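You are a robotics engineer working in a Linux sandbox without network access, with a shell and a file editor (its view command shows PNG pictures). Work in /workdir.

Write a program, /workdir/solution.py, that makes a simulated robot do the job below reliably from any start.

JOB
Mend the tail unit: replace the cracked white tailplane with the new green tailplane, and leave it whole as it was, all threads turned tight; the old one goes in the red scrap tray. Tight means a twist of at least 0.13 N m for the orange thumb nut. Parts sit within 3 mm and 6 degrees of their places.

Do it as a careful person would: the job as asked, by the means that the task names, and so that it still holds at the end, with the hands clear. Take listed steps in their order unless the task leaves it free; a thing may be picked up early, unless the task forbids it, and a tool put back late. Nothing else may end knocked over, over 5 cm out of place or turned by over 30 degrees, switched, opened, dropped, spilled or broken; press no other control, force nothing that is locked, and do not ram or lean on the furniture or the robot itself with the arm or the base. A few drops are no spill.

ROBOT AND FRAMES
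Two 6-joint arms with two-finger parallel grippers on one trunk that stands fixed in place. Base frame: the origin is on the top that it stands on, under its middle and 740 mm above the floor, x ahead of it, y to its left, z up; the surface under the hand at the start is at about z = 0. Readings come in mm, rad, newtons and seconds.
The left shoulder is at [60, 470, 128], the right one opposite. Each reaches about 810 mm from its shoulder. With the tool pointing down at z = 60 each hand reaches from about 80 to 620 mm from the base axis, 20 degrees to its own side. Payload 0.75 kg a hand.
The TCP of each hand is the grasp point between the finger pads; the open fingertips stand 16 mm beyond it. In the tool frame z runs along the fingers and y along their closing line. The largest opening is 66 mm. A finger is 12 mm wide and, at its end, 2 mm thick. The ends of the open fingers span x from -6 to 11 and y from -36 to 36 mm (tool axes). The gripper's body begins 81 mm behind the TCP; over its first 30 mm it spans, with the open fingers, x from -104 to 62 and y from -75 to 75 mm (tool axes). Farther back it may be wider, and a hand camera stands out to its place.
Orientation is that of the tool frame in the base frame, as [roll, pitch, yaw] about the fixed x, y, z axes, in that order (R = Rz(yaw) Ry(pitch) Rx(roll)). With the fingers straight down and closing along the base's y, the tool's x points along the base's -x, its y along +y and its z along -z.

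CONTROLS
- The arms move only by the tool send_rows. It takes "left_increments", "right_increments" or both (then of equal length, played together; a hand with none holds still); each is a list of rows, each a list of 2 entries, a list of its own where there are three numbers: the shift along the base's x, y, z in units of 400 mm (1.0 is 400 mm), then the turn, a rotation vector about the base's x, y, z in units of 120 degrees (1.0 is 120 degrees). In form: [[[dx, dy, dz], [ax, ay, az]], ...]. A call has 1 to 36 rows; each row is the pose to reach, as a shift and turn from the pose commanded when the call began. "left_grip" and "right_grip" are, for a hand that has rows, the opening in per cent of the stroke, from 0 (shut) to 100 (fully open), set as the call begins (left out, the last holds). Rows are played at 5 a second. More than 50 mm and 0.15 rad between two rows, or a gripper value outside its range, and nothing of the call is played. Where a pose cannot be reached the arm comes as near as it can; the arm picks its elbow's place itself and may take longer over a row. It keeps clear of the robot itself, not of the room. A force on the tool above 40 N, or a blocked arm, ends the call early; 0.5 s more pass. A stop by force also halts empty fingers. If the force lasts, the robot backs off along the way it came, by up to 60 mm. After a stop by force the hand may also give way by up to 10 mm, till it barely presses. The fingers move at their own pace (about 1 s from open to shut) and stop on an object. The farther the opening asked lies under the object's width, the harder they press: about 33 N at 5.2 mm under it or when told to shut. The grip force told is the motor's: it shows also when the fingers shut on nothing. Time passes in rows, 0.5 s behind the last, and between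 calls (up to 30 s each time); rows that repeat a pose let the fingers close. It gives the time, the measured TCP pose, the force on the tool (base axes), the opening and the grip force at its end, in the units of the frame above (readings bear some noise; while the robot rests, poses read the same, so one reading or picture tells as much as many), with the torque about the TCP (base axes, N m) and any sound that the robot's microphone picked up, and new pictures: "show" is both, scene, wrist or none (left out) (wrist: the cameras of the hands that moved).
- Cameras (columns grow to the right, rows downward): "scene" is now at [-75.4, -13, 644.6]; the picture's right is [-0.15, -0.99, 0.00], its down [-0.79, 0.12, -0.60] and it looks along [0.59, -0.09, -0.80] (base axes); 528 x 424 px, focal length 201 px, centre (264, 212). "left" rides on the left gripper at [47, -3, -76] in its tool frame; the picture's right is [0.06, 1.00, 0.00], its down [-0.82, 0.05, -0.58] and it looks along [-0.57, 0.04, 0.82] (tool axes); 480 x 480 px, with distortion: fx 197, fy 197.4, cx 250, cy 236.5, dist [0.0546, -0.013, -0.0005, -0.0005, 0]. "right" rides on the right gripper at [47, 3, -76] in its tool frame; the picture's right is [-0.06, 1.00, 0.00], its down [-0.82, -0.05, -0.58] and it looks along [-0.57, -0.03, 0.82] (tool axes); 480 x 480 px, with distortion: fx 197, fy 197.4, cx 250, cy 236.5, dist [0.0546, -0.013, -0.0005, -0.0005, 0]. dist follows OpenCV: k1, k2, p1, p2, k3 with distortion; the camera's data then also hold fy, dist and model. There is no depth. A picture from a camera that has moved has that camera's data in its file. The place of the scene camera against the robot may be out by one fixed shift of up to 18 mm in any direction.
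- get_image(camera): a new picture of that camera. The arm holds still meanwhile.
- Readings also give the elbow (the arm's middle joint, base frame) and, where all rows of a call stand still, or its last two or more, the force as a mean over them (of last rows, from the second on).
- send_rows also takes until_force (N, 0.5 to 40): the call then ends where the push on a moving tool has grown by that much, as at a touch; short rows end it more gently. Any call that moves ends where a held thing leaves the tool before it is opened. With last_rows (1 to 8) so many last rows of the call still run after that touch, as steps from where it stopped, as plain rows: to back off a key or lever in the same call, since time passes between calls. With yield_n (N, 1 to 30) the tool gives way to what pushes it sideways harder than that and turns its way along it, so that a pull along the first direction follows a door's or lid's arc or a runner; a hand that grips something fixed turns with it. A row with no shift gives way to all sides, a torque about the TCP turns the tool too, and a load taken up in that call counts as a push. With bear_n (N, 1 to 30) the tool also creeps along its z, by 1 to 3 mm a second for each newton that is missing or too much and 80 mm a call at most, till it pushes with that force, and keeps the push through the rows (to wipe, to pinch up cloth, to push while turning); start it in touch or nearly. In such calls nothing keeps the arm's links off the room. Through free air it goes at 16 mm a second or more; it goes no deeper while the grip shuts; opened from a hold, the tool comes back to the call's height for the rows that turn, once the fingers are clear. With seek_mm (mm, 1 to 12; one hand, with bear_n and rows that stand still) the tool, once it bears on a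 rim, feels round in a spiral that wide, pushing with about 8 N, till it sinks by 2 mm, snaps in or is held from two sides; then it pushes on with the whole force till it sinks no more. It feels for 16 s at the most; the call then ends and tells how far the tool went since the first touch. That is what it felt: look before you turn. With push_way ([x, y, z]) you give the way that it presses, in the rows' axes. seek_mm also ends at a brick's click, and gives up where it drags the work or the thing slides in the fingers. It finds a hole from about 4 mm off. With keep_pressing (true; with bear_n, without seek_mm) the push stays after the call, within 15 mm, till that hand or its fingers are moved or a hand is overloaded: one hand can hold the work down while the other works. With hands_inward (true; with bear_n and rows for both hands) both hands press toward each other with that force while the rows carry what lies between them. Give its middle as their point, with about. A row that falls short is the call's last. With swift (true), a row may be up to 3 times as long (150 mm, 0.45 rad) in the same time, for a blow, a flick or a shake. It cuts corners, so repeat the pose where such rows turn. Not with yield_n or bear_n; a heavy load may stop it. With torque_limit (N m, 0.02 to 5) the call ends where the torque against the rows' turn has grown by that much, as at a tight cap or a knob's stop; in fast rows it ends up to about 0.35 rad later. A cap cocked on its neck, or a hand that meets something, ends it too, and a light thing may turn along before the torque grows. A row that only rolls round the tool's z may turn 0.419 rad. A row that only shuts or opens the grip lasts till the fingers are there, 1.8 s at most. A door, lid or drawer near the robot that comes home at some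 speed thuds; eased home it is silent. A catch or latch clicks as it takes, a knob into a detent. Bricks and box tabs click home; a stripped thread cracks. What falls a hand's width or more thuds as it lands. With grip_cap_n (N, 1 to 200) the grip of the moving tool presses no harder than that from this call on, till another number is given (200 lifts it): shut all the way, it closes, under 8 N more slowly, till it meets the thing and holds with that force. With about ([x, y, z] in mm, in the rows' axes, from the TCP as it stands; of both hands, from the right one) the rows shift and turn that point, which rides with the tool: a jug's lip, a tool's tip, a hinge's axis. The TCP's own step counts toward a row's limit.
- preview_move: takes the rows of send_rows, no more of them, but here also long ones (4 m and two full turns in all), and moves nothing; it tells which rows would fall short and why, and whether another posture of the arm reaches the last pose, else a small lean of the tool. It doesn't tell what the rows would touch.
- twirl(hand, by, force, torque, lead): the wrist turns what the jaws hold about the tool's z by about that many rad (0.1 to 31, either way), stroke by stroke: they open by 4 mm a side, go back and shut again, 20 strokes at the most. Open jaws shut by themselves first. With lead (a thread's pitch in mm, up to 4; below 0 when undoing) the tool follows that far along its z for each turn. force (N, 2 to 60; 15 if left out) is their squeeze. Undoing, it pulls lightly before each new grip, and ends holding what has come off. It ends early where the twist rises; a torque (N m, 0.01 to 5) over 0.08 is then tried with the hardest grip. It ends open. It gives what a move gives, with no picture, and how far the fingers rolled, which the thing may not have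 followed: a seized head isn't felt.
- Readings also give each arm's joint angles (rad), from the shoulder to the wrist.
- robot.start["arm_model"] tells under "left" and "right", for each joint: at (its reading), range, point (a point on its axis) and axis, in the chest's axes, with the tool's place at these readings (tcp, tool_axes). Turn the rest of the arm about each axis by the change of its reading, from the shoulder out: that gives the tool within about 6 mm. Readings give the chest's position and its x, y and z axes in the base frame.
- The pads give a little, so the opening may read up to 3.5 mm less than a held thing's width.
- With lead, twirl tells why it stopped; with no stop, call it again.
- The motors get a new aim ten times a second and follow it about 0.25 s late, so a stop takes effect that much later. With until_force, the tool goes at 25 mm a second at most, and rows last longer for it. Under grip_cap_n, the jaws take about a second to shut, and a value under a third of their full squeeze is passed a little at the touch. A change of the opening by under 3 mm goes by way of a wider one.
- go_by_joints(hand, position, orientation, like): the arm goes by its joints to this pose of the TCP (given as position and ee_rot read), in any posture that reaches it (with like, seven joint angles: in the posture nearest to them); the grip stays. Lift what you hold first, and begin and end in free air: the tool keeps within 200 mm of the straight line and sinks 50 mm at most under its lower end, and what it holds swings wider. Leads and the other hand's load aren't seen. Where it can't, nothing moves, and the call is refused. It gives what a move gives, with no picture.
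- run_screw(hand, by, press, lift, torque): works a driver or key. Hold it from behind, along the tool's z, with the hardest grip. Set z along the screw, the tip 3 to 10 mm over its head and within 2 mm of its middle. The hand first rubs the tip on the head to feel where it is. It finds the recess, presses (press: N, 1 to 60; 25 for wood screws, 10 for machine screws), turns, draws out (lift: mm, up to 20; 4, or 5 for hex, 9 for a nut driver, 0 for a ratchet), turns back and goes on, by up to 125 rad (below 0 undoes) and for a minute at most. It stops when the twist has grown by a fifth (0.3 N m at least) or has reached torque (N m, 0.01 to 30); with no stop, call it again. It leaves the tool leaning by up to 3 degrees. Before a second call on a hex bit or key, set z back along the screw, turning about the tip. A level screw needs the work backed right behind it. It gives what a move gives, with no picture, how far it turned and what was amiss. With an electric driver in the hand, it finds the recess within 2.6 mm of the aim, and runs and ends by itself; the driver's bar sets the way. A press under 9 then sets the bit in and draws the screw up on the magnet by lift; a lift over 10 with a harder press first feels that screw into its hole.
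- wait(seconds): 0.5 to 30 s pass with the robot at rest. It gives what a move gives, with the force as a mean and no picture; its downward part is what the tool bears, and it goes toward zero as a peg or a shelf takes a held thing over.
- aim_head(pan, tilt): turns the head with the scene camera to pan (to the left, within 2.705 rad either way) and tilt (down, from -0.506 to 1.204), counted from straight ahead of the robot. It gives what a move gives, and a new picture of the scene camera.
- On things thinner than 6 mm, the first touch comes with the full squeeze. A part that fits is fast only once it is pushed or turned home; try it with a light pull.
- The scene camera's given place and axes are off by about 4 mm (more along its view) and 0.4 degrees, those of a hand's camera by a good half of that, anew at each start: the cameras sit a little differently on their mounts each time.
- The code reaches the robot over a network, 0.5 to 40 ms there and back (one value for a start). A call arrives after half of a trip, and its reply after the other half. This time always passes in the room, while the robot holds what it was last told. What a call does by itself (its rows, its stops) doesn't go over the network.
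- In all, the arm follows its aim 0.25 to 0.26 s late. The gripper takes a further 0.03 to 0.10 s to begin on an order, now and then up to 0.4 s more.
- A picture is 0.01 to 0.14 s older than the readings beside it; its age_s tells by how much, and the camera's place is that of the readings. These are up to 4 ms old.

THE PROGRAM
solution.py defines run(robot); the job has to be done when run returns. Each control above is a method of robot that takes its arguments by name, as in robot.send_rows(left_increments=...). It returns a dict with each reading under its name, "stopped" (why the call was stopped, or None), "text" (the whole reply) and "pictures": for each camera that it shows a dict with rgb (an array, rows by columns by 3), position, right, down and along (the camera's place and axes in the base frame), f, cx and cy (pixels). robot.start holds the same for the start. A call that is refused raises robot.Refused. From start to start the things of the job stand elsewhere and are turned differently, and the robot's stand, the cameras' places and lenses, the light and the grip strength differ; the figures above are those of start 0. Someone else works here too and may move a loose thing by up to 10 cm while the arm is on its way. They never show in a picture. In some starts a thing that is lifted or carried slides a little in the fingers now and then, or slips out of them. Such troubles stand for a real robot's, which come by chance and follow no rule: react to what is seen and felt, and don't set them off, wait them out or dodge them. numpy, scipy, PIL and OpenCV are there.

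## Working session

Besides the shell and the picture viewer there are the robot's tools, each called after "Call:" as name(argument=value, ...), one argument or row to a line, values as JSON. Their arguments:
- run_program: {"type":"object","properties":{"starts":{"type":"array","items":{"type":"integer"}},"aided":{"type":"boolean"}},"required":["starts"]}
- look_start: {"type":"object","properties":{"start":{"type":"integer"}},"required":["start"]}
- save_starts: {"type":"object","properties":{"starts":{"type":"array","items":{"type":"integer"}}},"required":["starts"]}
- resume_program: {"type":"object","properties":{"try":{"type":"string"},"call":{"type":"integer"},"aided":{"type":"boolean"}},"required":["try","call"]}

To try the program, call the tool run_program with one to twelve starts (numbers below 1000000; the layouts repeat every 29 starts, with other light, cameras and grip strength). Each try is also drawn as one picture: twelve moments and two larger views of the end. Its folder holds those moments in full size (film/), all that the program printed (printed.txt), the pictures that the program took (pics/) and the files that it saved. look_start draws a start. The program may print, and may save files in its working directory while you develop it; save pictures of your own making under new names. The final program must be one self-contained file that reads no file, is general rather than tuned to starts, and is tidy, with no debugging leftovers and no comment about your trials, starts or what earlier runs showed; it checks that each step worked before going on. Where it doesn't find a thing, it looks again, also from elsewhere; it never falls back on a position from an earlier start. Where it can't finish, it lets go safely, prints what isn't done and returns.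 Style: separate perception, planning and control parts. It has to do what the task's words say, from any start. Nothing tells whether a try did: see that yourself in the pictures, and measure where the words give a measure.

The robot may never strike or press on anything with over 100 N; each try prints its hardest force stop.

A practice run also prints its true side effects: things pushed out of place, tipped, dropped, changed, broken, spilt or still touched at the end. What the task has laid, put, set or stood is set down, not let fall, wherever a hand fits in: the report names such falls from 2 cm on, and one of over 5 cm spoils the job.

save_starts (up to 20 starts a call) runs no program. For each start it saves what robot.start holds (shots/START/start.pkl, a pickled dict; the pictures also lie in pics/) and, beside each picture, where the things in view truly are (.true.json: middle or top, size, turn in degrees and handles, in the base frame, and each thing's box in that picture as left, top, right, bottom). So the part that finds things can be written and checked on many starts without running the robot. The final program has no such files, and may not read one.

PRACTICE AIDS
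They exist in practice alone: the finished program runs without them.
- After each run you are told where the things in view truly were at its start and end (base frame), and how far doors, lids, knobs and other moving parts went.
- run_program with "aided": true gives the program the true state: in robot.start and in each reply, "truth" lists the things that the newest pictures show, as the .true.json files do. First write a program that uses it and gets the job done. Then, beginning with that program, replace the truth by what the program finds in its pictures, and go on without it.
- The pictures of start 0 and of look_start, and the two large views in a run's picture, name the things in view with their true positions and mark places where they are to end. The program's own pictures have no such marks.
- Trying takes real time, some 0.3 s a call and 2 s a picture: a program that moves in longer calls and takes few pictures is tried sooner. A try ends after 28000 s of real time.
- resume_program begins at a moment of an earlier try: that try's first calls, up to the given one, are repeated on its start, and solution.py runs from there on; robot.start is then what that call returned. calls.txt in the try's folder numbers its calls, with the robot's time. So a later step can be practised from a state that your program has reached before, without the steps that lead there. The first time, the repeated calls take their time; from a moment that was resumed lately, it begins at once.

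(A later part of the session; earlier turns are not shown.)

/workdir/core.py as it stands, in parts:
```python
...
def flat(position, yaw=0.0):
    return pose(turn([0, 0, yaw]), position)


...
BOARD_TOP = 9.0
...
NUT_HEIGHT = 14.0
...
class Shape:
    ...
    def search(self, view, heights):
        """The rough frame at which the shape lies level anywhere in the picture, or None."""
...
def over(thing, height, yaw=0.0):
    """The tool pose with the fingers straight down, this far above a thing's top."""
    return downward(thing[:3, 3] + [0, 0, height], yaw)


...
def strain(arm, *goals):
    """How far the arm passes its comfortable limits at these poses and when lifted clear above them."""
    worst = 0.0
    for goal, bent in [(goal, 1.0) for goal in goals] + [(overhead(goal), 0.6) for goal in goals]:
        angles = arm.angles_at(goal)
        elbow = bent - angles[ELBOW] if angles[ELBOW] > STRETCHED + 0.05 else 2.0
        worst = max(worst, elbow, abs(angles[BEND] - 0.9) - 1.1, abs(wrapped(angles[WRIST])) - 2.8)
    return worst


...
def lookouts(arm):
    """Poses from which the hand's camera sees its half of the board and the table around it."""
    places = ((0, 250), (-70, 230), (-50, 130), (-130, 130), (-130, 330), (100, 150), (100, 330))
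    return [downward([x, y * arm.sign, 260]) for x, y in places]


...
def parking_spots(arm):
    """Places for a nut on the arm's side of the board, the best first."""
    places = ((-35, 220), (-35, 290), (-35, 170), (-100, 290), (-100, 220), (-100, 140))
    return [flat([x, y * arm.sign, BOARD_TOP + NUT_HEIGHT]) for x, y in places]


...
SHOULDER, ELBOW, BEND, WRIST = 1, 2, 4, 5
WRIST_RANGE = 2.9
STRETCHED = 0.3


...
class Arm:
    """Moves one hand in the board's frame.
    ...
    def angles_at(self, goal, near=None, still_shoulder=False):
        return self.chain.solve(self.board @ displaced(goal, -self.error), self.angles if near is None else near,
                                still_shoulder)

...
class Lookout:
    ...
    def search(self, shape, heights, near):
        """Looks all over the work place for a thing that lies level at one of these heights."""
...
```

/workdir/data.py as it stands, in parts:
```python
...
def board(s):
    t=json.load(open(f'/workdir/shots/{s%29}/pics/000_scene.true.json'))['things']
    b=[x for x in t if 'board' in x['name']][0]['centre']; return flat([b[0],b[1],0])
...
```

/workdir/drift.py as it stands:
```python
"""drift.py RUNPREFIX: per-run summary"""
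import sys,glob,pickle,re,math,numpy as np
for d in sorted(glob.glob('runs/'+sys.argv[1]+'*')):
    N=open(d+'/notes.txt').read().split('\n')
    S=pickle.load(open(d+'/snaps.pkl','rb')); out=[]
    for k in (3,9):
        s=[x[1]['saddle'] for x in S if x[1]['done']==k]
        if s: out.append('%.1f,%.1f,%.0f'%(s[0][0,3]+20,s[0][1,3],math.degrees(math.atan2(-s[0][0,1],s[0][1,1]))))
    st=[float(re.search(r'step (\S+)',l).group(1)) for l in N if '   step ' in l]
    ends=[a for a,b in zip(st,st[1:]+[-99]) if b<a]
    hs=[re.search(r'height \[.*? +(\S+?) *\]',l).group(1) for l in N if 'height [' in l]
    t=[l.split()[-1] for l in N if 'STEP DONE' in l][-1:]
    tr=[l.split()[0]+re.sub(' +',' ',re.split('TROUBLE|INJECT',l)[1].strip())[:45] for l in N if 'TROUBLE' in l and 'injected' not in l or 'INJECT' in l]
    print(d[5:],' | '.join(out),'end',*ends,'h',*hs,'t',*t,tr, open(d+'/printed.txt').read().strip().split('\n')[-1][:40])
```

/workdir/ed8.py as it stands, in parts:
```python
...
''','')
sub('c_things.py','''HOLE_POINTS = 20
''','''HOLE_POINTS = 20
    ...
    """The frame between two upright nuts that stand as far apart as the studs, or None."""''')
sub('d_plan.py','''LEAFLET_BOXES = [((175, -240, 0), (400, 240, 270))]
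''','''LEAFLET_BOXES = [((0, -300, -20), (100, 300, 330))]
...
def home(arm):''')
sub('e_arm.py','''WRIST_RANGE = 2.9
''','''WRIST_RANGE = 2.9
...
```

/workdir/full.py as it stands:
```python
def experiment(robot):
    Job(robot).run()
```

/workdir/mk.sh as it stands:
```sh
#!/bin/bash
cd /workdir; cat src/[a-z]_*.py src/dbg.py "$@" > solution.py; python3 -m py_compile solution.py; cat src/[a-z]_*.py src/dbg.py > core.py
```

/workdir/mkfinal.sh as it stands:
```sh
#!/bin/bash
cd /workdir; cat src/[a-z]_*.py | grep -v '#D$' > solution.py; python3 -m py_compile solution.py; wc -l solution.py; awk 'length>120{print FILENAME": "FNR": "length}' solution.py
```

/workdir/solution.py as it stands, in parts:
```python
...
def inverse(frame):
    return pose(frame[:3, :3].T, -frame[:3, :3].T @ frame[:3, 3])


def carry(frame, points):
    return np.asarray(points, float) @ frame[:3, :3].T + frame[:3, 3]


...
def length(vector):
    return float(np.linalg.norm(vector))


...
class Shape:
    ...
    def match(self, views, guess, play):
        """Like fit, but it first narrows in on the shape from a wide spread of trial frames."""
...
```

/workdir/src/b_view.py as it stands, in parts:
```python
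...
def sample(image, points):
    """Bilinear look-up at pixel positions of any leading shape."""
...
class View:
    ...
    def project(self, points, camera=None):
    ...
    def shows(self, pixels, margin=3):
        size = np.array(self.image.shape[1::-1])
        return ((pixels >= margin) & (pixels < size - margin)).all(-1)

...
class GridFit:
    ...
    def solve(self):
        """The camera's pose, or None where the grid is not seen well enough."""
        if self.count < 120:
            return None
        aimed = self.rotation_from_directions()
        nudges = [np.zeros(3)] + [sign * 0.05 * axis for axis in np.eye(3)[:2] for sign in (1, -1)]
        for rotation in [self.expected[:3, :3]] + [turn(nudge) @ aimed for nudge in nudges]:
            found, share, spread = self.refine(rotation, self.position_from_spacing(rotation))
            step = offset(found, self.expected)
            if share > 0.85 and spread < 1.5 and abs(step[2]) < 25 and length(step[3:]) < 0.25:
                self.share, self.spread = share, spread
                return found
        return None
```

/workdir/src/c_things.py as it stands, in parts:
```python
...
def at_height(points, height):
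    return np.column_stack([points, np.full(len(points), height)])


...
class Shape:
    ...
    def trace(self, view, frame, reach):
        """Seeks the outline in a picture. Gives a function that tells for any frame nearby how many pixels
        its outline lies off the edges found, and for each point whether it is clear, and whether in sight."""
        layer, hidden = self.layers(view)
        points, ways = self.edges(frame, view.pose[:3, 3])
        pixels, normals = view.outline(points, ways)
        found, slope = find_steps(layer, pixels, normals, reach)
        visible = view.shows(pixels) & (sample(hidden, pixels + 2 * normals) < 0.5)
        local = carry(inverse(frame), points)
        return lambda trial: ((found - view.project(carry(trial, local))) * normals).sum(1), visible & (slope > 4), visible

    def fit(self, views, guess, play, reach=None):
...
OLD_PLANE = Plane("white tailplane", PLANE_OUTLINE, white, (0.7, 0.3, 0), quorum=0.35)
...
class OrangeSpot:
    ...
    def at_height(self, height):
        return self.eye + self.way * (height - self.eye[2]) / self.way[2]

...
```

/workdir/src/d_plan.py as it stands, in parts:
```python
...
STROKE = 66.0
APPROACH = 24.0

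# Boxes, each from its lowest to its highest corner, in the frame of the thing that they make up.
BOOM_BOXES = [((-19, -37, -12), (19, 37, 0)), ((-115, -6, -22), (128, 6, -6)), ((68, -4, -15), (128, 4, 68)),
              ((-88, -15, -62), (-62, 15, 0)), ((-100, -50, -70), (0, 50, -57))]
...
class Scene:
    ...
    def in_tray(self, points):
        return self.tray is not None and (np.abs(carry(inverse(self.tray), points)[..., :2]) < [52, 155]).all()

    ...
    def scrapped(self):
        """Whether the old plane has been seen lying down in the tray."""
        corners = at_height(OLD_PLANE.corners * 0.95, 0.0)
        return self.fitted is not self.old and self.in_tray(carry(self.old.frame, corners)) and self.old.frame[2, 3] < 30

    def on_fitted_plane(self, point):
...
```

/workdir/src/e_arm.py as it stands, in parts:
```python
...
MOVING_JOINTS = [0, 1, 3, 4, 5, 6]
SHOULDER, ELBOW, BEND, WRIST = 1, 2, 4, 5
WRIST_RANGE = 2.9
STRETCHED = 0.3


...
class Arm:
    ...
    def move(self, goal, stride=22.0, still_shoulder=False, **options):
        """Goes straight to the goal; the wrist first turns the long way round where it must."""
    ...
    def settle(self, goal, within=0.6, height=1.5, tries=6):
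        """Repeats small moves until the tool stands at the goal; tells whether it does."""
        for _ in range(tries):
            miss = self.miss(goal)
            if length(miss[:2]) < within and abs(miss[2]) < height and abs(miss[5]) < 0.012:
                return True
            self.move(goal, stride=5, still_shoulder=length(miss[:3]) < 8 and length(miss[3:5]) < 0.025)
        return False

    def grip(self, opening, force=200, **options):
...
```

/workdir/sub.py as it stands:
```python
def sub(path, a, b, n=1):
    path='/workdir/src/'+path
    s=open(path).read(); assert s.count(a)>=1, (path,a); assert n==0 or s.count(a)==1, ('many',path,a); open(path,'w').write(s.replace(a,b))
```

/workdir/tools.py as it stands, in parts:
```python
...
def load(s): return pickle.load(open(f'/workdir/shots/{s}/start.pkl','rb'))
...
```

Call:
run_program(
  starts=[60,61,62,67],
  aided=true,
)

```text
start 60: the program ran to its end; ended at 770 s after 385 calls; force stops 1, the hardest at 40 N; side effects: none; picture: runs/036_start60/film.png
truly, at the start (base frame, mm): new green tailplane middle [295.0, 250.0, 33.0], turned -90.0 degrees; orange thumb nut middle [220.0, 26.0, 93.0], turned -90.0 degrees; orange thumb nut middle [220.0, -26.0, 93.0], turned -90.0 degrees; cracked white tailplane middle [220.0, 0.0, 82.0], turned -90.0 degrees; tail scrap top [315.0, -235.0, 13.0], turned -90.0 degrees; tail boom middle [226.0, 0.0, 78.0], turned -90.0 degrees; tail repair board middle [240.0, 0.0, 15.0], turned -90.0 degrees; tail leaflet middle [508.0, -22.0, 133.0], turned -90.0 degrees; red scrap tray middle [315.0, -235.0, 24.0], turned -90.0 degrees
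truly, at the end (base frame, mm): new green tailplane middle [222.0, 1.0, 82.0], turned -90.0 degrees; orange thumb nut middle [222.0, 26.0, 93.0], turned -96.0 degrees; orange thumb nut middle [222.0, -26.0, 93.0], turned 101.0 degrees; cracked white tailplane middle [315.0, -236.0, 17.0], turned -89.0 degrees; tail scrap top [315.0, -235.0, 13.0], turned -90.0 degrees; red scrap tray middle [315.0, -235.0, 24.0], turned -90.0 degrees; tail boom middle [228.0, 0.0, 78.0], turned -91.0 degrees; tail repair board middle [240.0, 0.0, 15.0], turned -90.0 degrees; tail leaflet middle [508.0, -22.0, 133.0], turned -90.0 degrees
Trouble: injected slip
Trouble: injected slip
Trouble: stopped in row 2 (right hand): the force on the tool passed its limit at 40 N (the readings are from after the stop); the commanded pose is now the measured one
Trouble: injected slip
The tail unit is mended.

start 61: the program ran to its end; ended at 758 s after 372 calls; force stops 0; side effects: none; picture: runs/036_start61/film.png
truly, at the start (base frame, mm): new green tailplane middle [395.0, 200.0, 33.0], turned -90.0 degrees; orange thumb nut middle [320.0, -24.0, 93.0], turned -90.0 degrees; orange thumb nut middle [320.0, -76.0, 93.0], turned -90.0 degrees; cracked white tailplane middle [320.0, -50.0, 82.0], turned -90.0 degrees; tail scrap top [415.0, -285.0, 13.0], turned -90.0 degrees; tail boom middle [326.0, -50.0, 78.0], turned -90.0 degrees; red scrap tray middle [415.0, -285.0, 24.0], turned -90.0 degrees; tail repair board middle [340.0, -50.0, 15.0], turned -90.0 degrees; tail leaflet middle [598.0, -34.0, 133.0], turned -92.0 degrees
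truly, at the end (base frame, mm): new green tailplane middle [326.0, -52.0, 82.0], turned -87.0 degrees; orange thumb nut middle [326.0, -26.0, 93.0], turned 156.0 degrees; orange thumb nut middle [329.0, -78.0, 93.0], turned 131.0 degrees; cracked white tailplane middle [415.0, -283.0, 17.0], turned -90.0 degrees; tail scrap top [415.0, -284.0, 13.0], turned -90.0 degrees; red scrap tray middle [415.0, -284.0, 24.0], turned -90.0 degrees; tail boom middle [334.0, -52.0, 78.0], turned -87.0 degrees; tail repair board middle [340.0, -49.0, 15.0], turned -90.0 degrees; tail leaflet middle [598.0, -34.0, 133.0], turned -92.0 degrees
Trouble: injected slip
Trouble: injected slip
Trouble: injected slip
The tail unit is mended.

start 62: the program ran to its end; ended at 702 s after 365 calls; force stops 0; side effects: none; picture: runs/036_start62/film.png
truly, at the start (base frame, mm): new green tailplane middle [395.0, 300.0, 33.0], turned -90.0 degrees; orange thumb nut middle [320.0, 76.0, 93.0], turned -90.0 degrees; orange thumb nut middle [320.0, 24.0, 93.0], turned -90.0 degrees; cracked white tailplane middle [320.0, 50.0, 82.0], turned -90.0 degrees; tail scrap top [415.0, -185.0, 13.0], turned -90.0 degrees; tail boom middle [326.0, 50.0, 78.0], turned -90.0 degrees; red scrap tray middle [415.0, -185.0, 24.0], turned -90.0 degrees; tail repair board middle [340.0, 50.0, 15.0], turned -90.0 degrees; tail leaflet middle [599.0, 86.0, 133.0], turned -90.0 degrees
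truly, at the end (base frame, mm): new green tailplane middle [326.0, 52.0, 82.0], turned -94.0 degrees; orange thumb nut middle [328.0, 77.0, 93.0], turned -24.0 degrees; orange thumb nut middle [324.0, 25.0, 93.0], turned -86.0 degrees; cracked white tailplane middle [415.0, -186.0, 17.0], turned -90.0 degrees; tail scrap top [415.0, -185.0, 13.0], turned -90.0 degrees; red scrap tray middle [415.0, -185.0, 24.0], turned -90.0 degrees; tail boom middle [332.0, 51.0, 78.0], turned -94.0 degrees; tail repair board middle [340.0, 50.0, 15.0], turned -90.0 degrees; tail leaflet middle [599.0, 86.0, 133.0], turned -90.0 degrees
Trouble: injected slip
The tail unit is mended.

start 67: the program ran to its end; ended at 739 s after 364 calls; force stops 0; side effects: none; picture: runs/036_start67/film.png
truly, at the start (base frame, mm): new green tailplane middle [295.0, 250.0, 33.0], turned -90.0 degrees; orange thumb nut middle [220.0, 26.0, 93.0], turned -90.0 degrees; orange thumb nut middle [220.0, -26.0, 93.0], turned -90.0 degrees; cracked white tailplane middle [220.0, 0.0, 82.0], turned -90.0 degrees; tail scrap top [315.0, -235.0, 13.0], turned -90.0 degrees; tail leaflet middle [510.0, 32.0, 133.0], turned -91.0 degrees; red scrap tray middle [315.0, -235.0, 24.0], turned -90.0 degrees; tail boom middle [226.0, 0.0, 78.0], turned -90.0 degrees; tail repair board middle [240.0, 0.0, 15.0], turned -90.0 degrees
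truly, at the end (base frame, mm): new green tailplane middle [220.0, 3.0, 82.0], turned -89.0 degrees; orange thumb nut middle [220.0, 28.0, 93.0], turned -47.0 degrees; orange thumb nut middle [221.0, -24.0, 93.0], turned 137.0 degrees; cracked white tailplane middle [313.0, -233.0, 17.0], turned -90.0 degrees; tail scrap top [315.0, -235.0, 13.0], turned -90.0 degrees; red scrap tray middle [315.0, -235.0, 24.0], turned -90.0 degrees; tail boom middle [227.0, 2.0, 78.0], turned -89.0 degrees; tail repair board middle [240.0, 0.0, 15.0], turned -90.0 degrees; tail leaflet middle [510.0, 32.0, 133.0], turned -91.0 degrees
Trouble: injected slip
Trouble: injected slip
The tail unit is mended.
```

View /workdir/runs/036_start61/film.png

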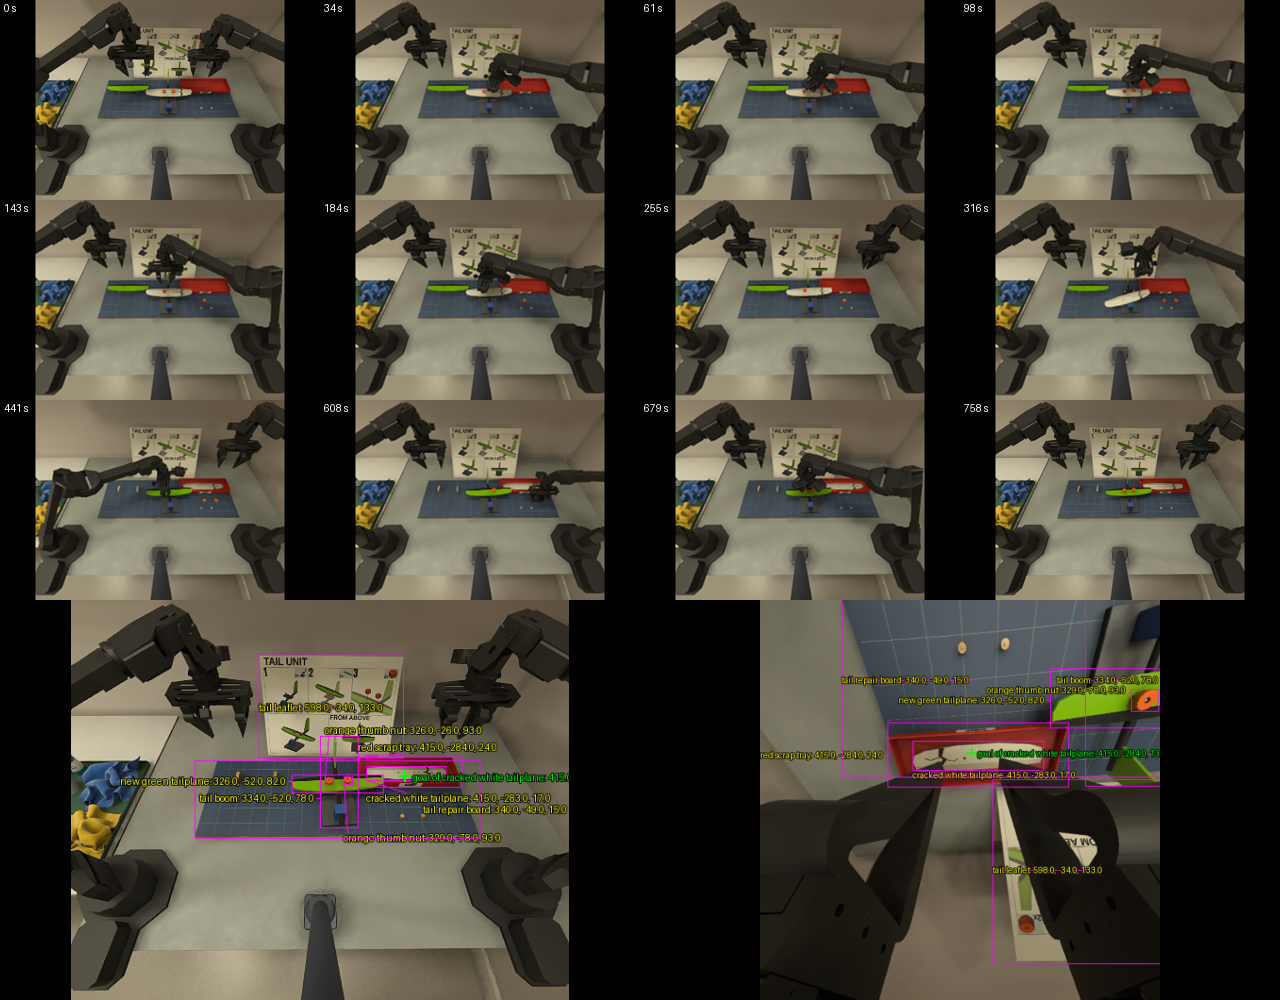

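```bash
cd /workdir && python3 drift.py 036 && ls runs/036_start61 runs/036_start61/film && grep -n -B12 -A3 "TROUBLE stopped" runs/036_start60/notes.txt | cut -c1-220
```

```text
036_start60 0.1,0.3,0 | 1.7,-0.2,0 end 1.35 0.85 h 99.87 99.25 t 769.6 ['[93]lnutA at [-19.58 23.86 129.11]', '[176]rnutB at [ -36.48 -219.55 176.82]', '[196]stopped in row 2 (right hand): the force on t', '[297]lnutB at [-37.23 220.27 91.44]'] The tail unit is mended.
036_start61 5.2,-4.8,3 | 6.8,-3.3,3 end 1.35 0.95 h 99.69 99.62 t 758.0 ['[43]rnutA at [-17.6 -26.41 142.35]', '[117]lnutA at [-15.19 22.02 145.74]', '[152]white at [-13.58 -21.93 156.5 ]'] The tail unit is mended.
036_start62 0.9,3.1,1 | 5.7,1.2,-5 end 1.05 0.6 h 100.04 99.69 t 702.3 ['[265]lnutB at [ 1.54 27.1 175.4 ]'] The tail unit is mended.
036_start67 -0.9,0.9,1 | -0.1,1.7,1 end 0.75 0.7 h 99.38 99.22 t 739.2 ['[151]rnutB at [ -5.47 -23.38 173.75]', '[280]lnutB at [-19.02 113.37 173.22]'] The tail unit is mended.
runs/036_start61:
calls.txt
film
film.png
log.pkl
notes.txt
pics
printed.txt
snaps.pkl
solution.py

runs/036_start61/film:
00_0s.png
01_34s.png
02_61s.png
03_98s.png
04_143s.png
05_184s.png
06_255s.png
07_316s.png
08_441s.png
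09_608s.png
10_679s.png
11_758s.png
97-[164]   spot [ -34.75 -219.03   23.  ] [0. 0. 0.] [np.float32(0.006)] ([-35.0, -218.0, 16.0], -164.0, 0)
98-[164]   nut grasp right [ -34.81 -218.88   26.5 ] yaw -0 lean [ 0.  0. -1.]
99-[166]   spot [ -34.69 -219.08   23.  ] [0. 0. 0.] [np.float32(0.006)] ([-35.0, -218.0, 16.0], -164.0, 0)
100-[172] picked r at [ -35.19 -218.77   27.02] tilt [0.09 0.12] yaw -0.0 miss [ 0.12 -0.2  -0.52] [-0.12  0.09  0.03] F [-0.5, 0.2, 0.2] Mz 0.03 w 18.5 None t 372.1
101-[172]   load nut r  [ -34.5  -218.64   22.86] [0.  0.1 0.2] d [ 1.  -0.1 -0. ] share 0.90  ([-34.0, -218.0, 16.0], -160.0, 1)
102-[176] INJECT rnutB at [ -36.48 -219.55  176.82]
103-[176] TROUBLE injected slip 
104-[183]   search green tailplane True [-20.    2.5  86. ] [0. 0. 0.] 1.33 [-18.93   0.22  86.  ] [0.   0.   0.48] 0.94
105-[185]   hunt [  -6.32 -352.42   43.83] [  -7.65 -356.26   47.78] [ 69.28  69.28 -69.28] 0.01998005
106-[186]   spot [   1.76 -366.36   23.5 ] [  42.88   30.02 -103.52] [np.float32(0.015)] ([3.0, -361.0, 18.0], 147.0, 47)
107-[186]   nut grasp right [  -0.31 -364.56   28.31] yaw 25 lean [ 0.39  0.18 -0.9 ]
108-[188]   spot [   2.03 -366.94   23.5 ] [ 39.04  32.76 -94.24] [np.float32(0.013)] ([3.0, -361.0, 18.0], 147.0, 47)
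109:[196] TROUBLE stopped in row 2 (right hand): the force on the tool passed its limit at 40 N (the readings are from after the stop); the commanded pose is now the measured one 
110-[204]   search green tailplane True [-20.    2.5  86. ] [0. 0. 0.] 1.31 [-18.93   0.15  86.  ] [0.  0.  0.5] 0.94
111-[206]   spot [   5.81 -355.25   23.  ] [0. 0. 0.] [np.float32(0.01)] ([6.0, -354.0, 16.0], 144.0, 0)
112-[206]   nut grasp right [   5.39 -354.76   26.5 ] yaw -0 lean [ 0.  0. -1.]
```

```bash
cd /workdir && sed -n '186,200p' runs/036_start60/calls.txt | cut -c1-200; python3 - <<'E'
import pickle,numpy as np
np.set_printoptions(precision=1,suppress=True,linewidth=200)
L=pickle.load(open('runs/036_start60/log.pkl','rb'))
for i in range(184,200):
    n,kw,r=L[i]
    print(i,n,len(kw.get('right_increments',[])),kw.get('right_grip'),r['right_position'],r['right_force'],r['right_grip_width'],r['stopped'] and 'STOP', list((r.get('pictures') or {}).keys()))
E
```

```text
186 397.9 s send_rows
187 400.0 s send_rows
188 401.7 s send_rows
189 403.2 s send_rows
190 404.7 s send_rows
191 406.2 s send_rows
192 407.7 s send_rows
193 409.3 s send_rows
194 410.8 s send_rows
195 412.1 s send_rows
196 413.0 s send_rows
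197 413.7 s go_by_joints
198 414.8 s send_rows
199 416.4 s send_rows
200 419.7 s send_rows
184 send_rows 6 100.0 [167.5, -231.0, 260.5] [2.1, 3.4, 2.4] 65.8 None ['right']
185 send_rows 10 51.515151515151516 [229.0, -354.5, 175.8] [3.3, 2.7, 2.6] 33.8 None ['right']
186 send_rows 9 None [227.5, -366.4, 174.3] [2.7, 3.2, 1.3] 33.8 None []
187 send_rows 8 51.515151515151516 [226.4, -365.2, 51.7] [-1.4, -0.8, 3.2] 33.8 None ['right']
188 send_rows 8 None [231.3, -365.5, 42.2] [-0.7, 0.4, 2.7] 33.8 None []
189 send_rows 5 None [230.0, -364.3, 41.8] [-2.2, -0.6, 3.5] 33.8 None []
190 send_rows 5 None [230.0, -365.2, 41.8] [-1.0, 0.1, 3.2] 33.8 None []
191 send_rows 5 None [229.4, -365.8, 41.0] [-1.6, -1.0, 2.7] 33.8 None []
192 send_rows 5 None [230.7, -366.6, 40.7] [-1.1, -0.8, 1.7] 33.8 None []
193 send_rows 5 None [229.8, -364.9, 41.4] [-2.0, -0.7, 2.4] 33.8 None []
194 send_rows 5 None [230.5, -365.7, 41.6] [-2.0, 0.9, 2.9] 33.8 None []
195 send_rows 2 0.0 [230.5, -362.8, 42.5] [-2.0, 1.6, 2.9] 0.0 STOP ['right']
196 send_rows 0 None [230.6, -363.0, 42.5] [-0.4, 0.8, 3.0] 0.0 None []
197 go_by_joints 0 None [230.5, -363.1, 42.4] [0.3, 1.8, 1.4] 0.0 None []
198 send_rows 2 22.727272727272727 [231.1, -363.7, 42.4] [0.3, 0.0, 0.4] 14.9 None []
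199 send_rows 5 None [221.9, -369.3, 63.4] [1.4, 0.2, -4.7] 14.9 None []
```

```bash
cd /workdir && cat last.py; python3 last.py 036_start60:185,187,195
```

```text
import sys
from data import *
ims=[]
for a in sys.argv[1:]:
    run,_,idx=a.partition(':'); L=pickle.load(open('runs/'+run+'/log.pkl','rb'))
    for i in ([int(x) for x in idx.split(',')] if idx else [max(k+1 for k,e in enumerate(L) if e[2].get('pictures'))]):
        for c,p in (L[i-1][2].get('pictures') or {}).items():
            im=np.ascontiguousarray(p['rgb'] if c=='scene' else p['rgb'][::-1,::-1]); cv2.putText(im,'%s %d %s'%(run,i,c),(4,16),0,0.55,(255,255,0),2); ims.append(im)
sheet(ims,min(3,len(ims)),'tmp/s.png')
```

```bash
cd /workdir && python3 last.py 036_start60:186,188,196
```

```text
(no output)
```

View /workdir/tmp/s.png

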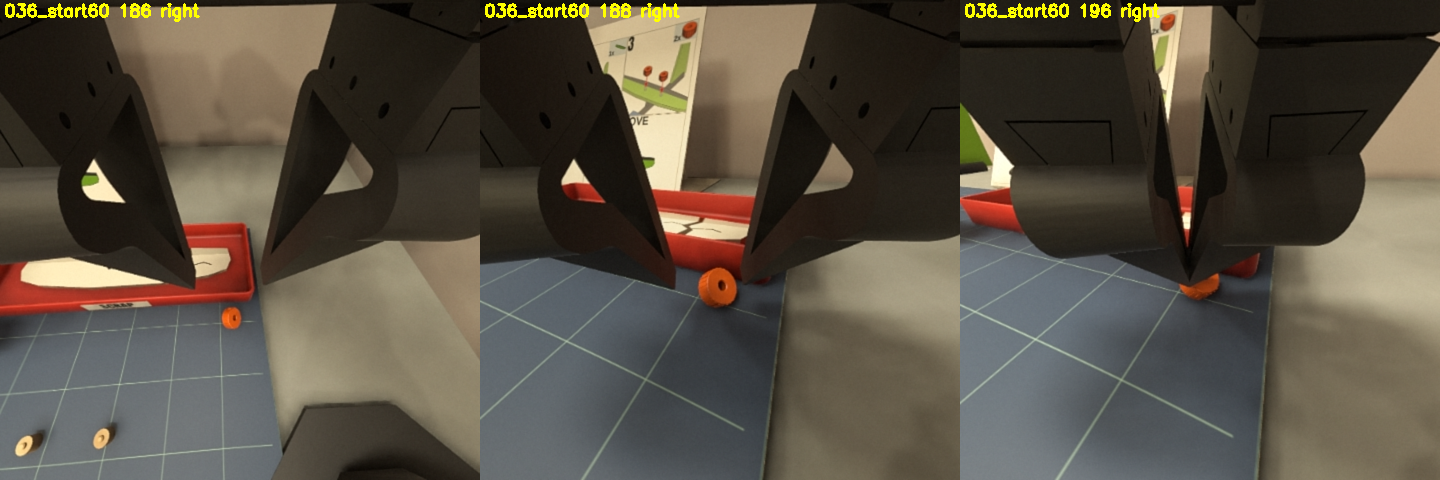

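```bash
cd /workdir && python3 - <<'E'
import pickle,numpy as np
np.set_printoptions(precision=2,suppress=True,linewidth=200)
L=pickle.load(open('runs/036_start60/log.pkl','rb'))
def extra(r):
    return ' | '.join(l for l in r['text'].split('\n') if not any(l.startswith(k) for k in ('left_', 'right_', 'chest', 'head', 'clock', 'truth')))
for i in range(186,198):
    n,kw,r=L[i]
    print(i,extra(r)[:330],r['right_joint angles'],r['right_ee_rot'])
print(L[0][2]['arm_model']['right']['range'])
E
sed -n 108,112p runs/036_start60/notes.txt | cut -c1-200
```

```text
186 right joints allow a turn about the tool's z of: [2.793, -3.142] [0.586, -0.859, 0.0, 2.477, -0.035, 1.082, 0.168] [3.101, 0.441, -2.722]
187 right joints allow a turn about the tool's z of: [0.873, -1.047] [0.593, -0.663, 0.0, 2.834, -0.063, 0.52, 0.215] [3.094, 0.45, -2.727]
188 right hand out of reach, approached as far as the arm can: row 5 (row 5: the arm would meet the robot's body; short by 6.0 mm and 0.0 rad) | right joints allow a turn about the tool's z of: [0.698, -0.873] [0.574, -0.602, 0.0, 2.848, -0.061, 0.445, 0.202] [3.096, 0.452, -2.731]
189 right joints allow a turn about the tool's z of: [0.698, -0.873] [0.586, -0.602, 0.0, 2.848, -0.072, 0.447, 0.225] [3.095, 0.45, -2.734]
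190 right joints allow a turn about the tool's z of: [0.698, -0.873] [0.59, -0.606, 0.0, 2.848, -0.084, 0.45, 0.237] [3.1, 0.449, -2.733]
191 right joints allow a turn about the tool's z of: [0.698, -0.873] [0.586, -0.604, 0.0, 2.85, -0.079, 0.454, 0.234] [3.1, 0.443, -2.735]
192 right joints allow a turn about the tool's z of: [0.698, -0.873] [0.581, -0.6, 0.0, 2.85, -0.086, 0.447, 0.239] [3.1, 0.447, -2.742]
193 right joints allow a turn about the tool's z of: [0.698, -0.873] [0.586, -0.604, 0.0, 2.85, -0.075, 0.449, 0.227] [3.096, 0.449, -2.733]
194 right joints allow a turn about the tool's z of: [0.698, -0.873] [0.585, -0.604, 0.0, 2.85, -0.084, 0.447, 0.236] [3.1, 0.45, -2.735]
195 right joints allow a turn about the tool's z of: [0.698, -0.873] | stops so far: 1, the hardest at 40 N | stopped in row 2 (right hand): the force on the tool passed its limit at 40 N (the readings are from after the stop); the commanded pose is now the measured one [0.588, -0.606, 0.0, 2.85, -0.063, 0.438, 0.218] [3.087, 0.457, -2.737]
196 left joints allow a turn about the tool's z of: [3.84, -2.094] | stops so far: 1, the hardest at 40 N [0.586, -0.606, 0.0, 2.85, -0.063, 0.438, 0.218] [3.087, 0.457, -2.737]
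197 stops so far: 1, the hardest at 40 N [0.586, -0.606, 0.0, 2.85, -0.063, 0.438, 0.218] [3.087, 0.457, -2.737]
[[-3.05433, 3.05433], [-1.81514, 1.22173], [0.0, 0.0], [0.03491, 3.10669], [-3.05433, 3.05433], [-1.8326, 2.19911], [-3.05433, 3.05433]]
[188]   spot [   2.03 -366.94   23.5 ] [ 39.04  32.76 -94.24] [np.float32(0.013)] ([3.0, -361.0, 18.0], 147.0, 47)
[196] TROUBLE stopped in row 2 (right hand): the force on the tool passed its limit at 40 N (the readings are from after the stop); the commanded pose is now the measured one 
[204]   search green tailplane True [-20.    2.5  86. ] [0. 0. 0.] 1.31 [-18.93   0.15  86.  ] [0.  0.  0.5] 0.94
[206]   spot [   5.81 -355.25   23.  ] [0. 0. 0.] [np.float32(0.01)] ([6.0, -354.0, 16.0], 144.0, 0)
[206]   nut grasp right [   5.39 -354.76   26.5 ] yaw -0 lean [ 0.  0. -1.]
```

```bash
cd /workdir && python3 - <<'E'
import pickle,numpy as np,glob,re,collections
rows=[];cnt=collections.Counter()
for d in sorted(glob.glob('runs/03[0-6]*')+glob.glob('runs/02[5-9]*')):
    try: L=pickle.load(open(d+'/log.pkl','rb'))
    except Exception: continue
    mx=0
    for i,(n,kw,r) in enumerate(L):
        for s in('left','right'): mx=max(mx,r[s+'_joint angles'][3])
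        m=re.search(r'(\w+) hand out of reach.*?\(row \d+: (.*?); short by (\S+) mm',r['text'])
        if m: rows.append((d[5:],i,m.group(1),m.group(2)[:40],m.group(3),r[m.group(1)+'_joint angles']))
    cnt[round(mx,1)]+=1
print(sorted(cnt.items()))
for r in rows[:30]: print(*r)
print(len(rows))
E
```

```text
[(1.6, 1), (2.1, 1), (2.2, 15), (2.3, 26), (2.5, 8), (2.6, 4), (2.7, 1), (2.9, 2)]
032_start42 394 left the arm would meet the robot's body 6.0 [1.292, -0.197, 0.0, 2.871, -1.414, 0.799, 2.508]
032_start42 417 left the arm would meet the robot's body 6.0 [1.335, -0.229, 0.0, 2.871, -1.358, 0.831, 2.478]
035_start57 73 right the arm can't take that pose from this p 0.0 [0.904, 0.627, 0.0, 1.239, 0.005, 1.211, 0.897]
036_start60 188 right the arm would meet the robot's body 6.0 [0.574, -0.602, 0.0, 2.848, -0.061, 0.445, 0.202]
4
```

```bash
cd /workdir && python3 - <<'E'
from sub import sub
sub('e_arm.py','STRETCHED = 0.3\n','STRETCHED, FOLDED = 0.3, 2.7\n')
sub('d_plan.py','''        elbow = bent - angles[ELBOW] if angles[ELBOW] > STRETCHED + 0.05 else 2.0
''','''        elbow = max(bent - angles[ELBOW], 5 * (angles[ELBOW] - FOLDED)) if angles[ELBOW] > STRETCHED + 0.05 else 2.0
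''')
sub('d_plan.py','''    return [flat([x, y * arm.sign, BOARD_TOP + NUT_HEIGHT]) for x, y in places]
''','''    spots = [flat([x, y * arm.sign, BOARD_TOP + NUT_HEIGHT]) for x, y in places]
    return [spot for spot in spots if strain(arm, over(spot, 0)) < 0.1] or spots
''')
E
./mk.sh full.py; python3 - <<'E'
import pickle,numpy as np,glob
from core import *
class R: pass
for d in ['036_start60','036_start61','036_start62','030_start48','030_start49']:
    L=pickle.load(open('runs/'+d+'/log.pkl','rb')); S=pickle.load(open('runs/'+d+'/snaps.pkl','rb'))[0][1]
    r=R(); r.start=L[0][2]
    for side,a in zip(('left','right'),S['arms']):
        A=Arm(r,side); A.board=a['board']; A.error=a['error']*0
        places = ((-35, 220), (-35, 290), (-35, 170), (-100, 290), (-100, 220), (-100, 140))
        print(d,side,A.board[:2,3].round(),'look',[round(strain(A,p),2) for p in lookouts(A)],'park',[(round(strain(A,over(flat([x,y*A.sign,23]),0)),2),round(A.angles_at(over(flat([x,y*A.sign,23]),0))[ELBOW],2)) for x,y in places])
E
```

```text
036_start60 left [239.   1.] look [0.0, 0.0, 0.0, 0.0, 0.0, 0.0, 0.0] park [(0.0, np.float64(2.29)), (0.0, np.float64(2.49)), (0.0, np.float64(2.13)), (0.0, np.float64(2.61)), (0.0, np.float64(2.39)), (0.0, np.float64(2.1))]
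036_start60 right [238.   0.] look [0.0, 0.0, 0.0, 0.0, 0.0, 0.0, 0.0] park [(0.0, np.float64(2.29)), (0.0, np.float64(2.49)), (0.0, np.float64(2.12)), (0.0, np.float64(2.6)), (0.0, np.float64(2.38)), (0.0, np.float64(2.1))]
036_start61 left [343. -46.] look [0.0, 0.0, np.float64(0.03), 0.0, 0.0, np.float64(3.96), 0.0] park [(0.0, np.float64(1.9)), (0.0, np.float64(2.11)), (0.0, np.float64(1.73)), (0.0, np.float64(2.28)), (0.0, np.float64(2.06)), (0.0, np.float64(1.76))]
036_start61 right [339. -44.] look [0.0, 0.0, 0.0, 0.0, 0.0, np.float64(0.16), 0.0] park [(0.0, np.float64(2.17)), (0.0, np.float64(2.32)), (0.0, np.float64(2.04)), (0.0, np.float64(2.51)), (0.0, np.float64(2.34)), (0.0, np.float64(2.1))]
036_start62 left [345.  52.] look [0.0, 0.0, 0.0, 0.0, 0.0, np.float64(0.16), 0.0] park [(0.0, np.float64(2.17)), (0.0, np.float64(2.31)), (0.0, np.float64(2.04)), (0.0, np.float64(2.51)), (0.0, np.float64(2.35)), (0.0, np.float64(2.12))]
036_start62 right [342.  47.] look [0.0, 0.0, np.float64(0.03), 0.0, 0.0, np.float64(3.97), 0.0] park [(0.0, np.float64(1.9)), (0.0, np.float64(2.11)), (0.0, np.float64(1.73)), (0.0, np.float64(2.28)), (0.0, np.float64(2.06)), (0.0, np.float64(1.76))]
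030_start48 left [291.  -2.] look [0.0, 0.0, 0.0, 0.0, 0.0, np.float64(0.1), 0.0] park [(0.0, np.float64(2.17)), (0.0, np.float64(2.36)), (0.0, np.float64(2.02)), (0.0, np.float64(2.51)), (0.0, np.float64(2.3)), (0.0, np.float64(2.03))]
030_start48 right [289.  -1.] look [0.0, 0.0, 0.0, 0.0, 0.0, np.float64(0.08), 0.0] park [(0.0, np.float64(2.19)), (0.0, np.float64(2.37)), (0.0, np.float64(2.03)), (0.0, np.float64(2.52)), (0.0, np.float64(2.32)), (0.0, np.float64(2.04))]
030_start49 left [341.  49.] look [0.0, 0.0, 0.0, 0.0, 0.0, np.float64(0.16), 0.0] park [(0.0, np.float64(2.18)), (0.0, np.float64(2.32)), (0.0, np.float64(2.05)), (0.0, np.float64(2.51)), (0.0, np.float64(2.35)), (0.0, np.float64(2.12))]
030_start49 right [336.  59.] look [0.0, 0.0, np.float64(0.08), 0.0, 0.0, np.float64(4.36), 0.0] park [(0.0, np.float64(1.88)), (0.0, np.float64(2.09)), (0.0, np.float64(1.7)), (0.0, np.float64(2.26)), (0.0, np.float64(2.03)), (0.0, np.float64(1.72))]
```

```bash
cd /workdir && python3 - <<'E'
from sub import sub
sub('d_plan.py','''    spots = [flat([x, y * arm.sign, BOARD_TOP + NUT_HEIGHT]) for x, y in places]
    return [spot for spot in spots if strain(arm, over(spot, 0)) < 0.1] or spots
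''','''    return [flat([x, y * arm.sign, BOARD_TOP + NUT_HEIGHT]) for x, y in places]
''')
import glob,re,numpy as np,collections
D=collections.defaultdict(list)
for d in sorted(glob.glob('runs/03[0-6]*')+glob.glob('runs/02[7-9]*')):
    for l in open(d+'/notes.txt'):
        m=re.match(r'\[\d+\] (clasp|picked|hover|parked|laid) .*miss \[(.*?)\]',l)
        if m:
            v=np.array(m.group(2).split(),float); D[m.group(1)].append((np.hypot(*v[:2]),abs(v[2]),d[5:],l.split()[0],re.search(r' w (\S+)',l).group(1)))
for k,v in D.items():
    a=np.array([x[:2] for x in v]); print(k,len(v),np.percentile(a[:,0],[50,90,99,100]).round(1),np.percentile(a[:,1],[50,90,99,100]).round(1))
    for x in sorted(v,key=lambda x:-np.hypot(*x[:2]))[:5]: print('   %.1f %.1f'%x[:2],*x[2:])
E
./mkfinal.sh; python3 - <<'E'
import ast,re,collections
src=open('/workdir/solution.py').read(); t=ast.parse(src)
names=[]
for n in ast.walk(t):
    if isinstance(n,(ast.FunctionDef,ast.ClassDef)): names.append(n.name)
    if isinstance(n,ast.Attribute) and isinstance(n.ctx,ast.Store): names.append(n.attr)
for n in t.body:
    if isinstance(n,ast.Assign):
        for x in ast.walk(n.targets[0]):
            if isinstance(x,ast.Name): names.append(x.id)
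loads=collections.Counter()
for n in ast.walk(t):
    if isinstance(n,ast.Name) and isinstance(n.ctx,ast.Load): loads[n.id]+=1
    if isinstance(n,ast.Attribute) and isinstance(n.ctx,ast.Load): loads[n.attr]+=1
print([n for n in set(names) if not loads[n]])
E
python3 -m pyflakes solution.py 2>&1 | head
```

```text
clasp 1000 [0.6 1.1 1.6 2.2] [0.6 1.3 2.5 3.6]
   1.1 3.6 030_start51 [204] 18.9
   1.4 3.0 030_start52 [285] 19.4
   1.1 3.0 035_start61 [86] 18.6
   1.4 2.9 030_start49 [212] 18.5
   1.8 2.6 029_start43 [64] 18.6
parked 174 [0.8 1.6 2.6 3.7] [ 0.5  1.   7.5 12.6]
   3.7 12.6 032_start42 [439] 18.4
   2.6 11.3 032_start42 [418] 18.4
   1.8 6.1 032_start42 [395] 18.6
   2.6 0.6 029_start42 [417] 18.4
   2.3 0.4 029_start45 [474] 18.4
picked 393 [0.6 1.3 4.2 6.6] [ 0.5  1.7  6.8 19.3]
   6.0 19.3 035_start57 [71] 0.0
   3.1 11.9 032_start42 [453] 0.0
   3.0 11.1 032_start42 [432] 18.4
   3.4 7.0 035_start57 [167] 18.3
   1.9 6.8 032_start44 [186] 45.4
laid 69 [0.8 1.6 2.4 2.7] [10.3 13.9 15.2 16.1]
   0.2 16.1 035_start57 [152] 50.2
   1.7 14.8 029_start44 [135] 50.7
   0.9 14.8 032_start42 [144] 50.5
   1.1 14.5 032_start44 [149] 50.9
   0.7 14.4 032_start42 [176] 49.6
hover 102 [0.3 0.8 1.2 1.4] [0.4 1.3 2.5 3.7]
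   0.7 3.7 030_start51 [169] 18.6
   0.9 2.5 035_start60 [667] 19.2
   0.3 2.5 035_start68 [283] 18.9
   0.2 2.2 036_start61 [203] 50.4
   0.4 1.9 030_start52 [150] 50.6
1774 solution.py
solution.py: 487: 123
solution.py: 834: 121
[]
python3.13: No module named pyflakes
```

```bash
cd /workdir && sed -n '487p;834p' solution.py && python3 - <<'E'
from sub import sub
sub('b_view.py','''                self.share, self.spread = share, spread
''','''                self.share, self.spread = share, spread  #D
''')
sub('c_things.py','''        visible = view.shows(pixels) & (sample(hidden, pixels + 2 * normals) < 0.5)
        local = carry(inverse(frame), points)
        return lambda trial: ((found - view.project(carry(trial, local))) * normals).sum(1), visible & (slope > 4), visible
''','''        visible = view.shows(pixels) & (sample(hidden, pixels + 2 * normals) < 0.5)
        local, clear = carry(inverse(frame), points), visible & (slope > 4)
        return lambda trial: ((found - view.project(carry(trial, local))) * normals).sum(1), clear, visible
''')
sub('d_plan.py','''        corners = at_height(OLD_PLANE.corners * 0.95, 0.0)
        return self.fitted is not self.old and self.in_tray(carry(self.old.frame, corners)) and self.old.frame[2, 3] < 30
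''','''        corners = carry(self.old.frame, at_height(OLD_PLANE.corners * 0.95, 0.0))
        return self.fitted is not self.old and self.in_tray(corners) and self.old.frame[2, 3] < 30
''')
sub('e_arm.py','''        """Repeats small moves until the tool stands at the goal; tells whether it does."""
        for _ in range(tries):
            miss = self.miss(goal)
            if length(miss[:2]) < within and abs(miss[2]) < height and abs(miss[5]) < 0.012:
                return True
            self.move(goal, stride=5, still_shoulder=length(miss[:3]) < 8 and length(miss[3:5]) < 0.025)
        return False
''','''        """Repeats small moves until the tool stands at the goal."""
        for _ in range(tries):
            miss = self.miss(goal)
            if length(miss[:2]) < within and abs(miss[2]) < height and abs(miss[5]) < 0.012:
                return
            self.move(goal, stride=5, still_shoulder=length(miss[:3]) < 8 and length(miss[3:5]) < 0.025)
''')
sub('e_arm.py','''SHOULDER, ELBOW, BEND, WRIST = 1, 2, 4, 5
WRIST_RANGE = 2.9
STRETCHED, FOLDED = 0.3, 2.7
''','''WRIST_RANGE = 2.9
''')
sub('d_plan.py','''APPROACH = 24.0
''','''APPROACH = 24.0
SHOULDER, ELBOW, BEND, WRIST = 1, 2, 4, 5
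STRETCHED, FOLDED = 0.3, 2.7
''')
E
grep -n "scrapped" src/*.py; ./mkfinal.sh; grep -n "#" solution.py | grep -v "^[0-9]*:# ---"
```

```text
        return lambda trial: ((found - view.project(carry(trial, local))) * normals).sum(1), visible & (slope > 4), visible
        return self.fitted is not self.old and self.in_tray(carry(self.old.frame, corners)) and self.old.frame[2, 3] < 30
src/d_plan.py:94:    def scrapped(self):
src/f_job.py:408:        if not scene.scrapped:
src/f_job.py:412:        if not scene.scrapped:
1772 solution.py
13:# Geometry helpers (millimetres and radians; poses are 4 x 4 matrices)
115:# Perception: cameras
125:# Straight edges of a finger in the tool frame; y counts from the pad's face.
370:# Perception: the things of the job (a thing's frame lies in the middle of its top)
384:# How far a thing may be from where it is expected: shifts and turns in its own axes.
742:# Planning: what stands where, grasps, places and the choice of the arm (in the board's frame)
762:# Boxes, each from its lowest to its highest corner, in the frame of the thing that they make up.
1063:# Control: one arm
1279:# Control: looking for things with the hands' cameras
1413:# Control: the job, step by step
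1465:    # A nut on its stud
1544:    # A loose nut
1598:    # A loose plane
1641:    # The steps
```

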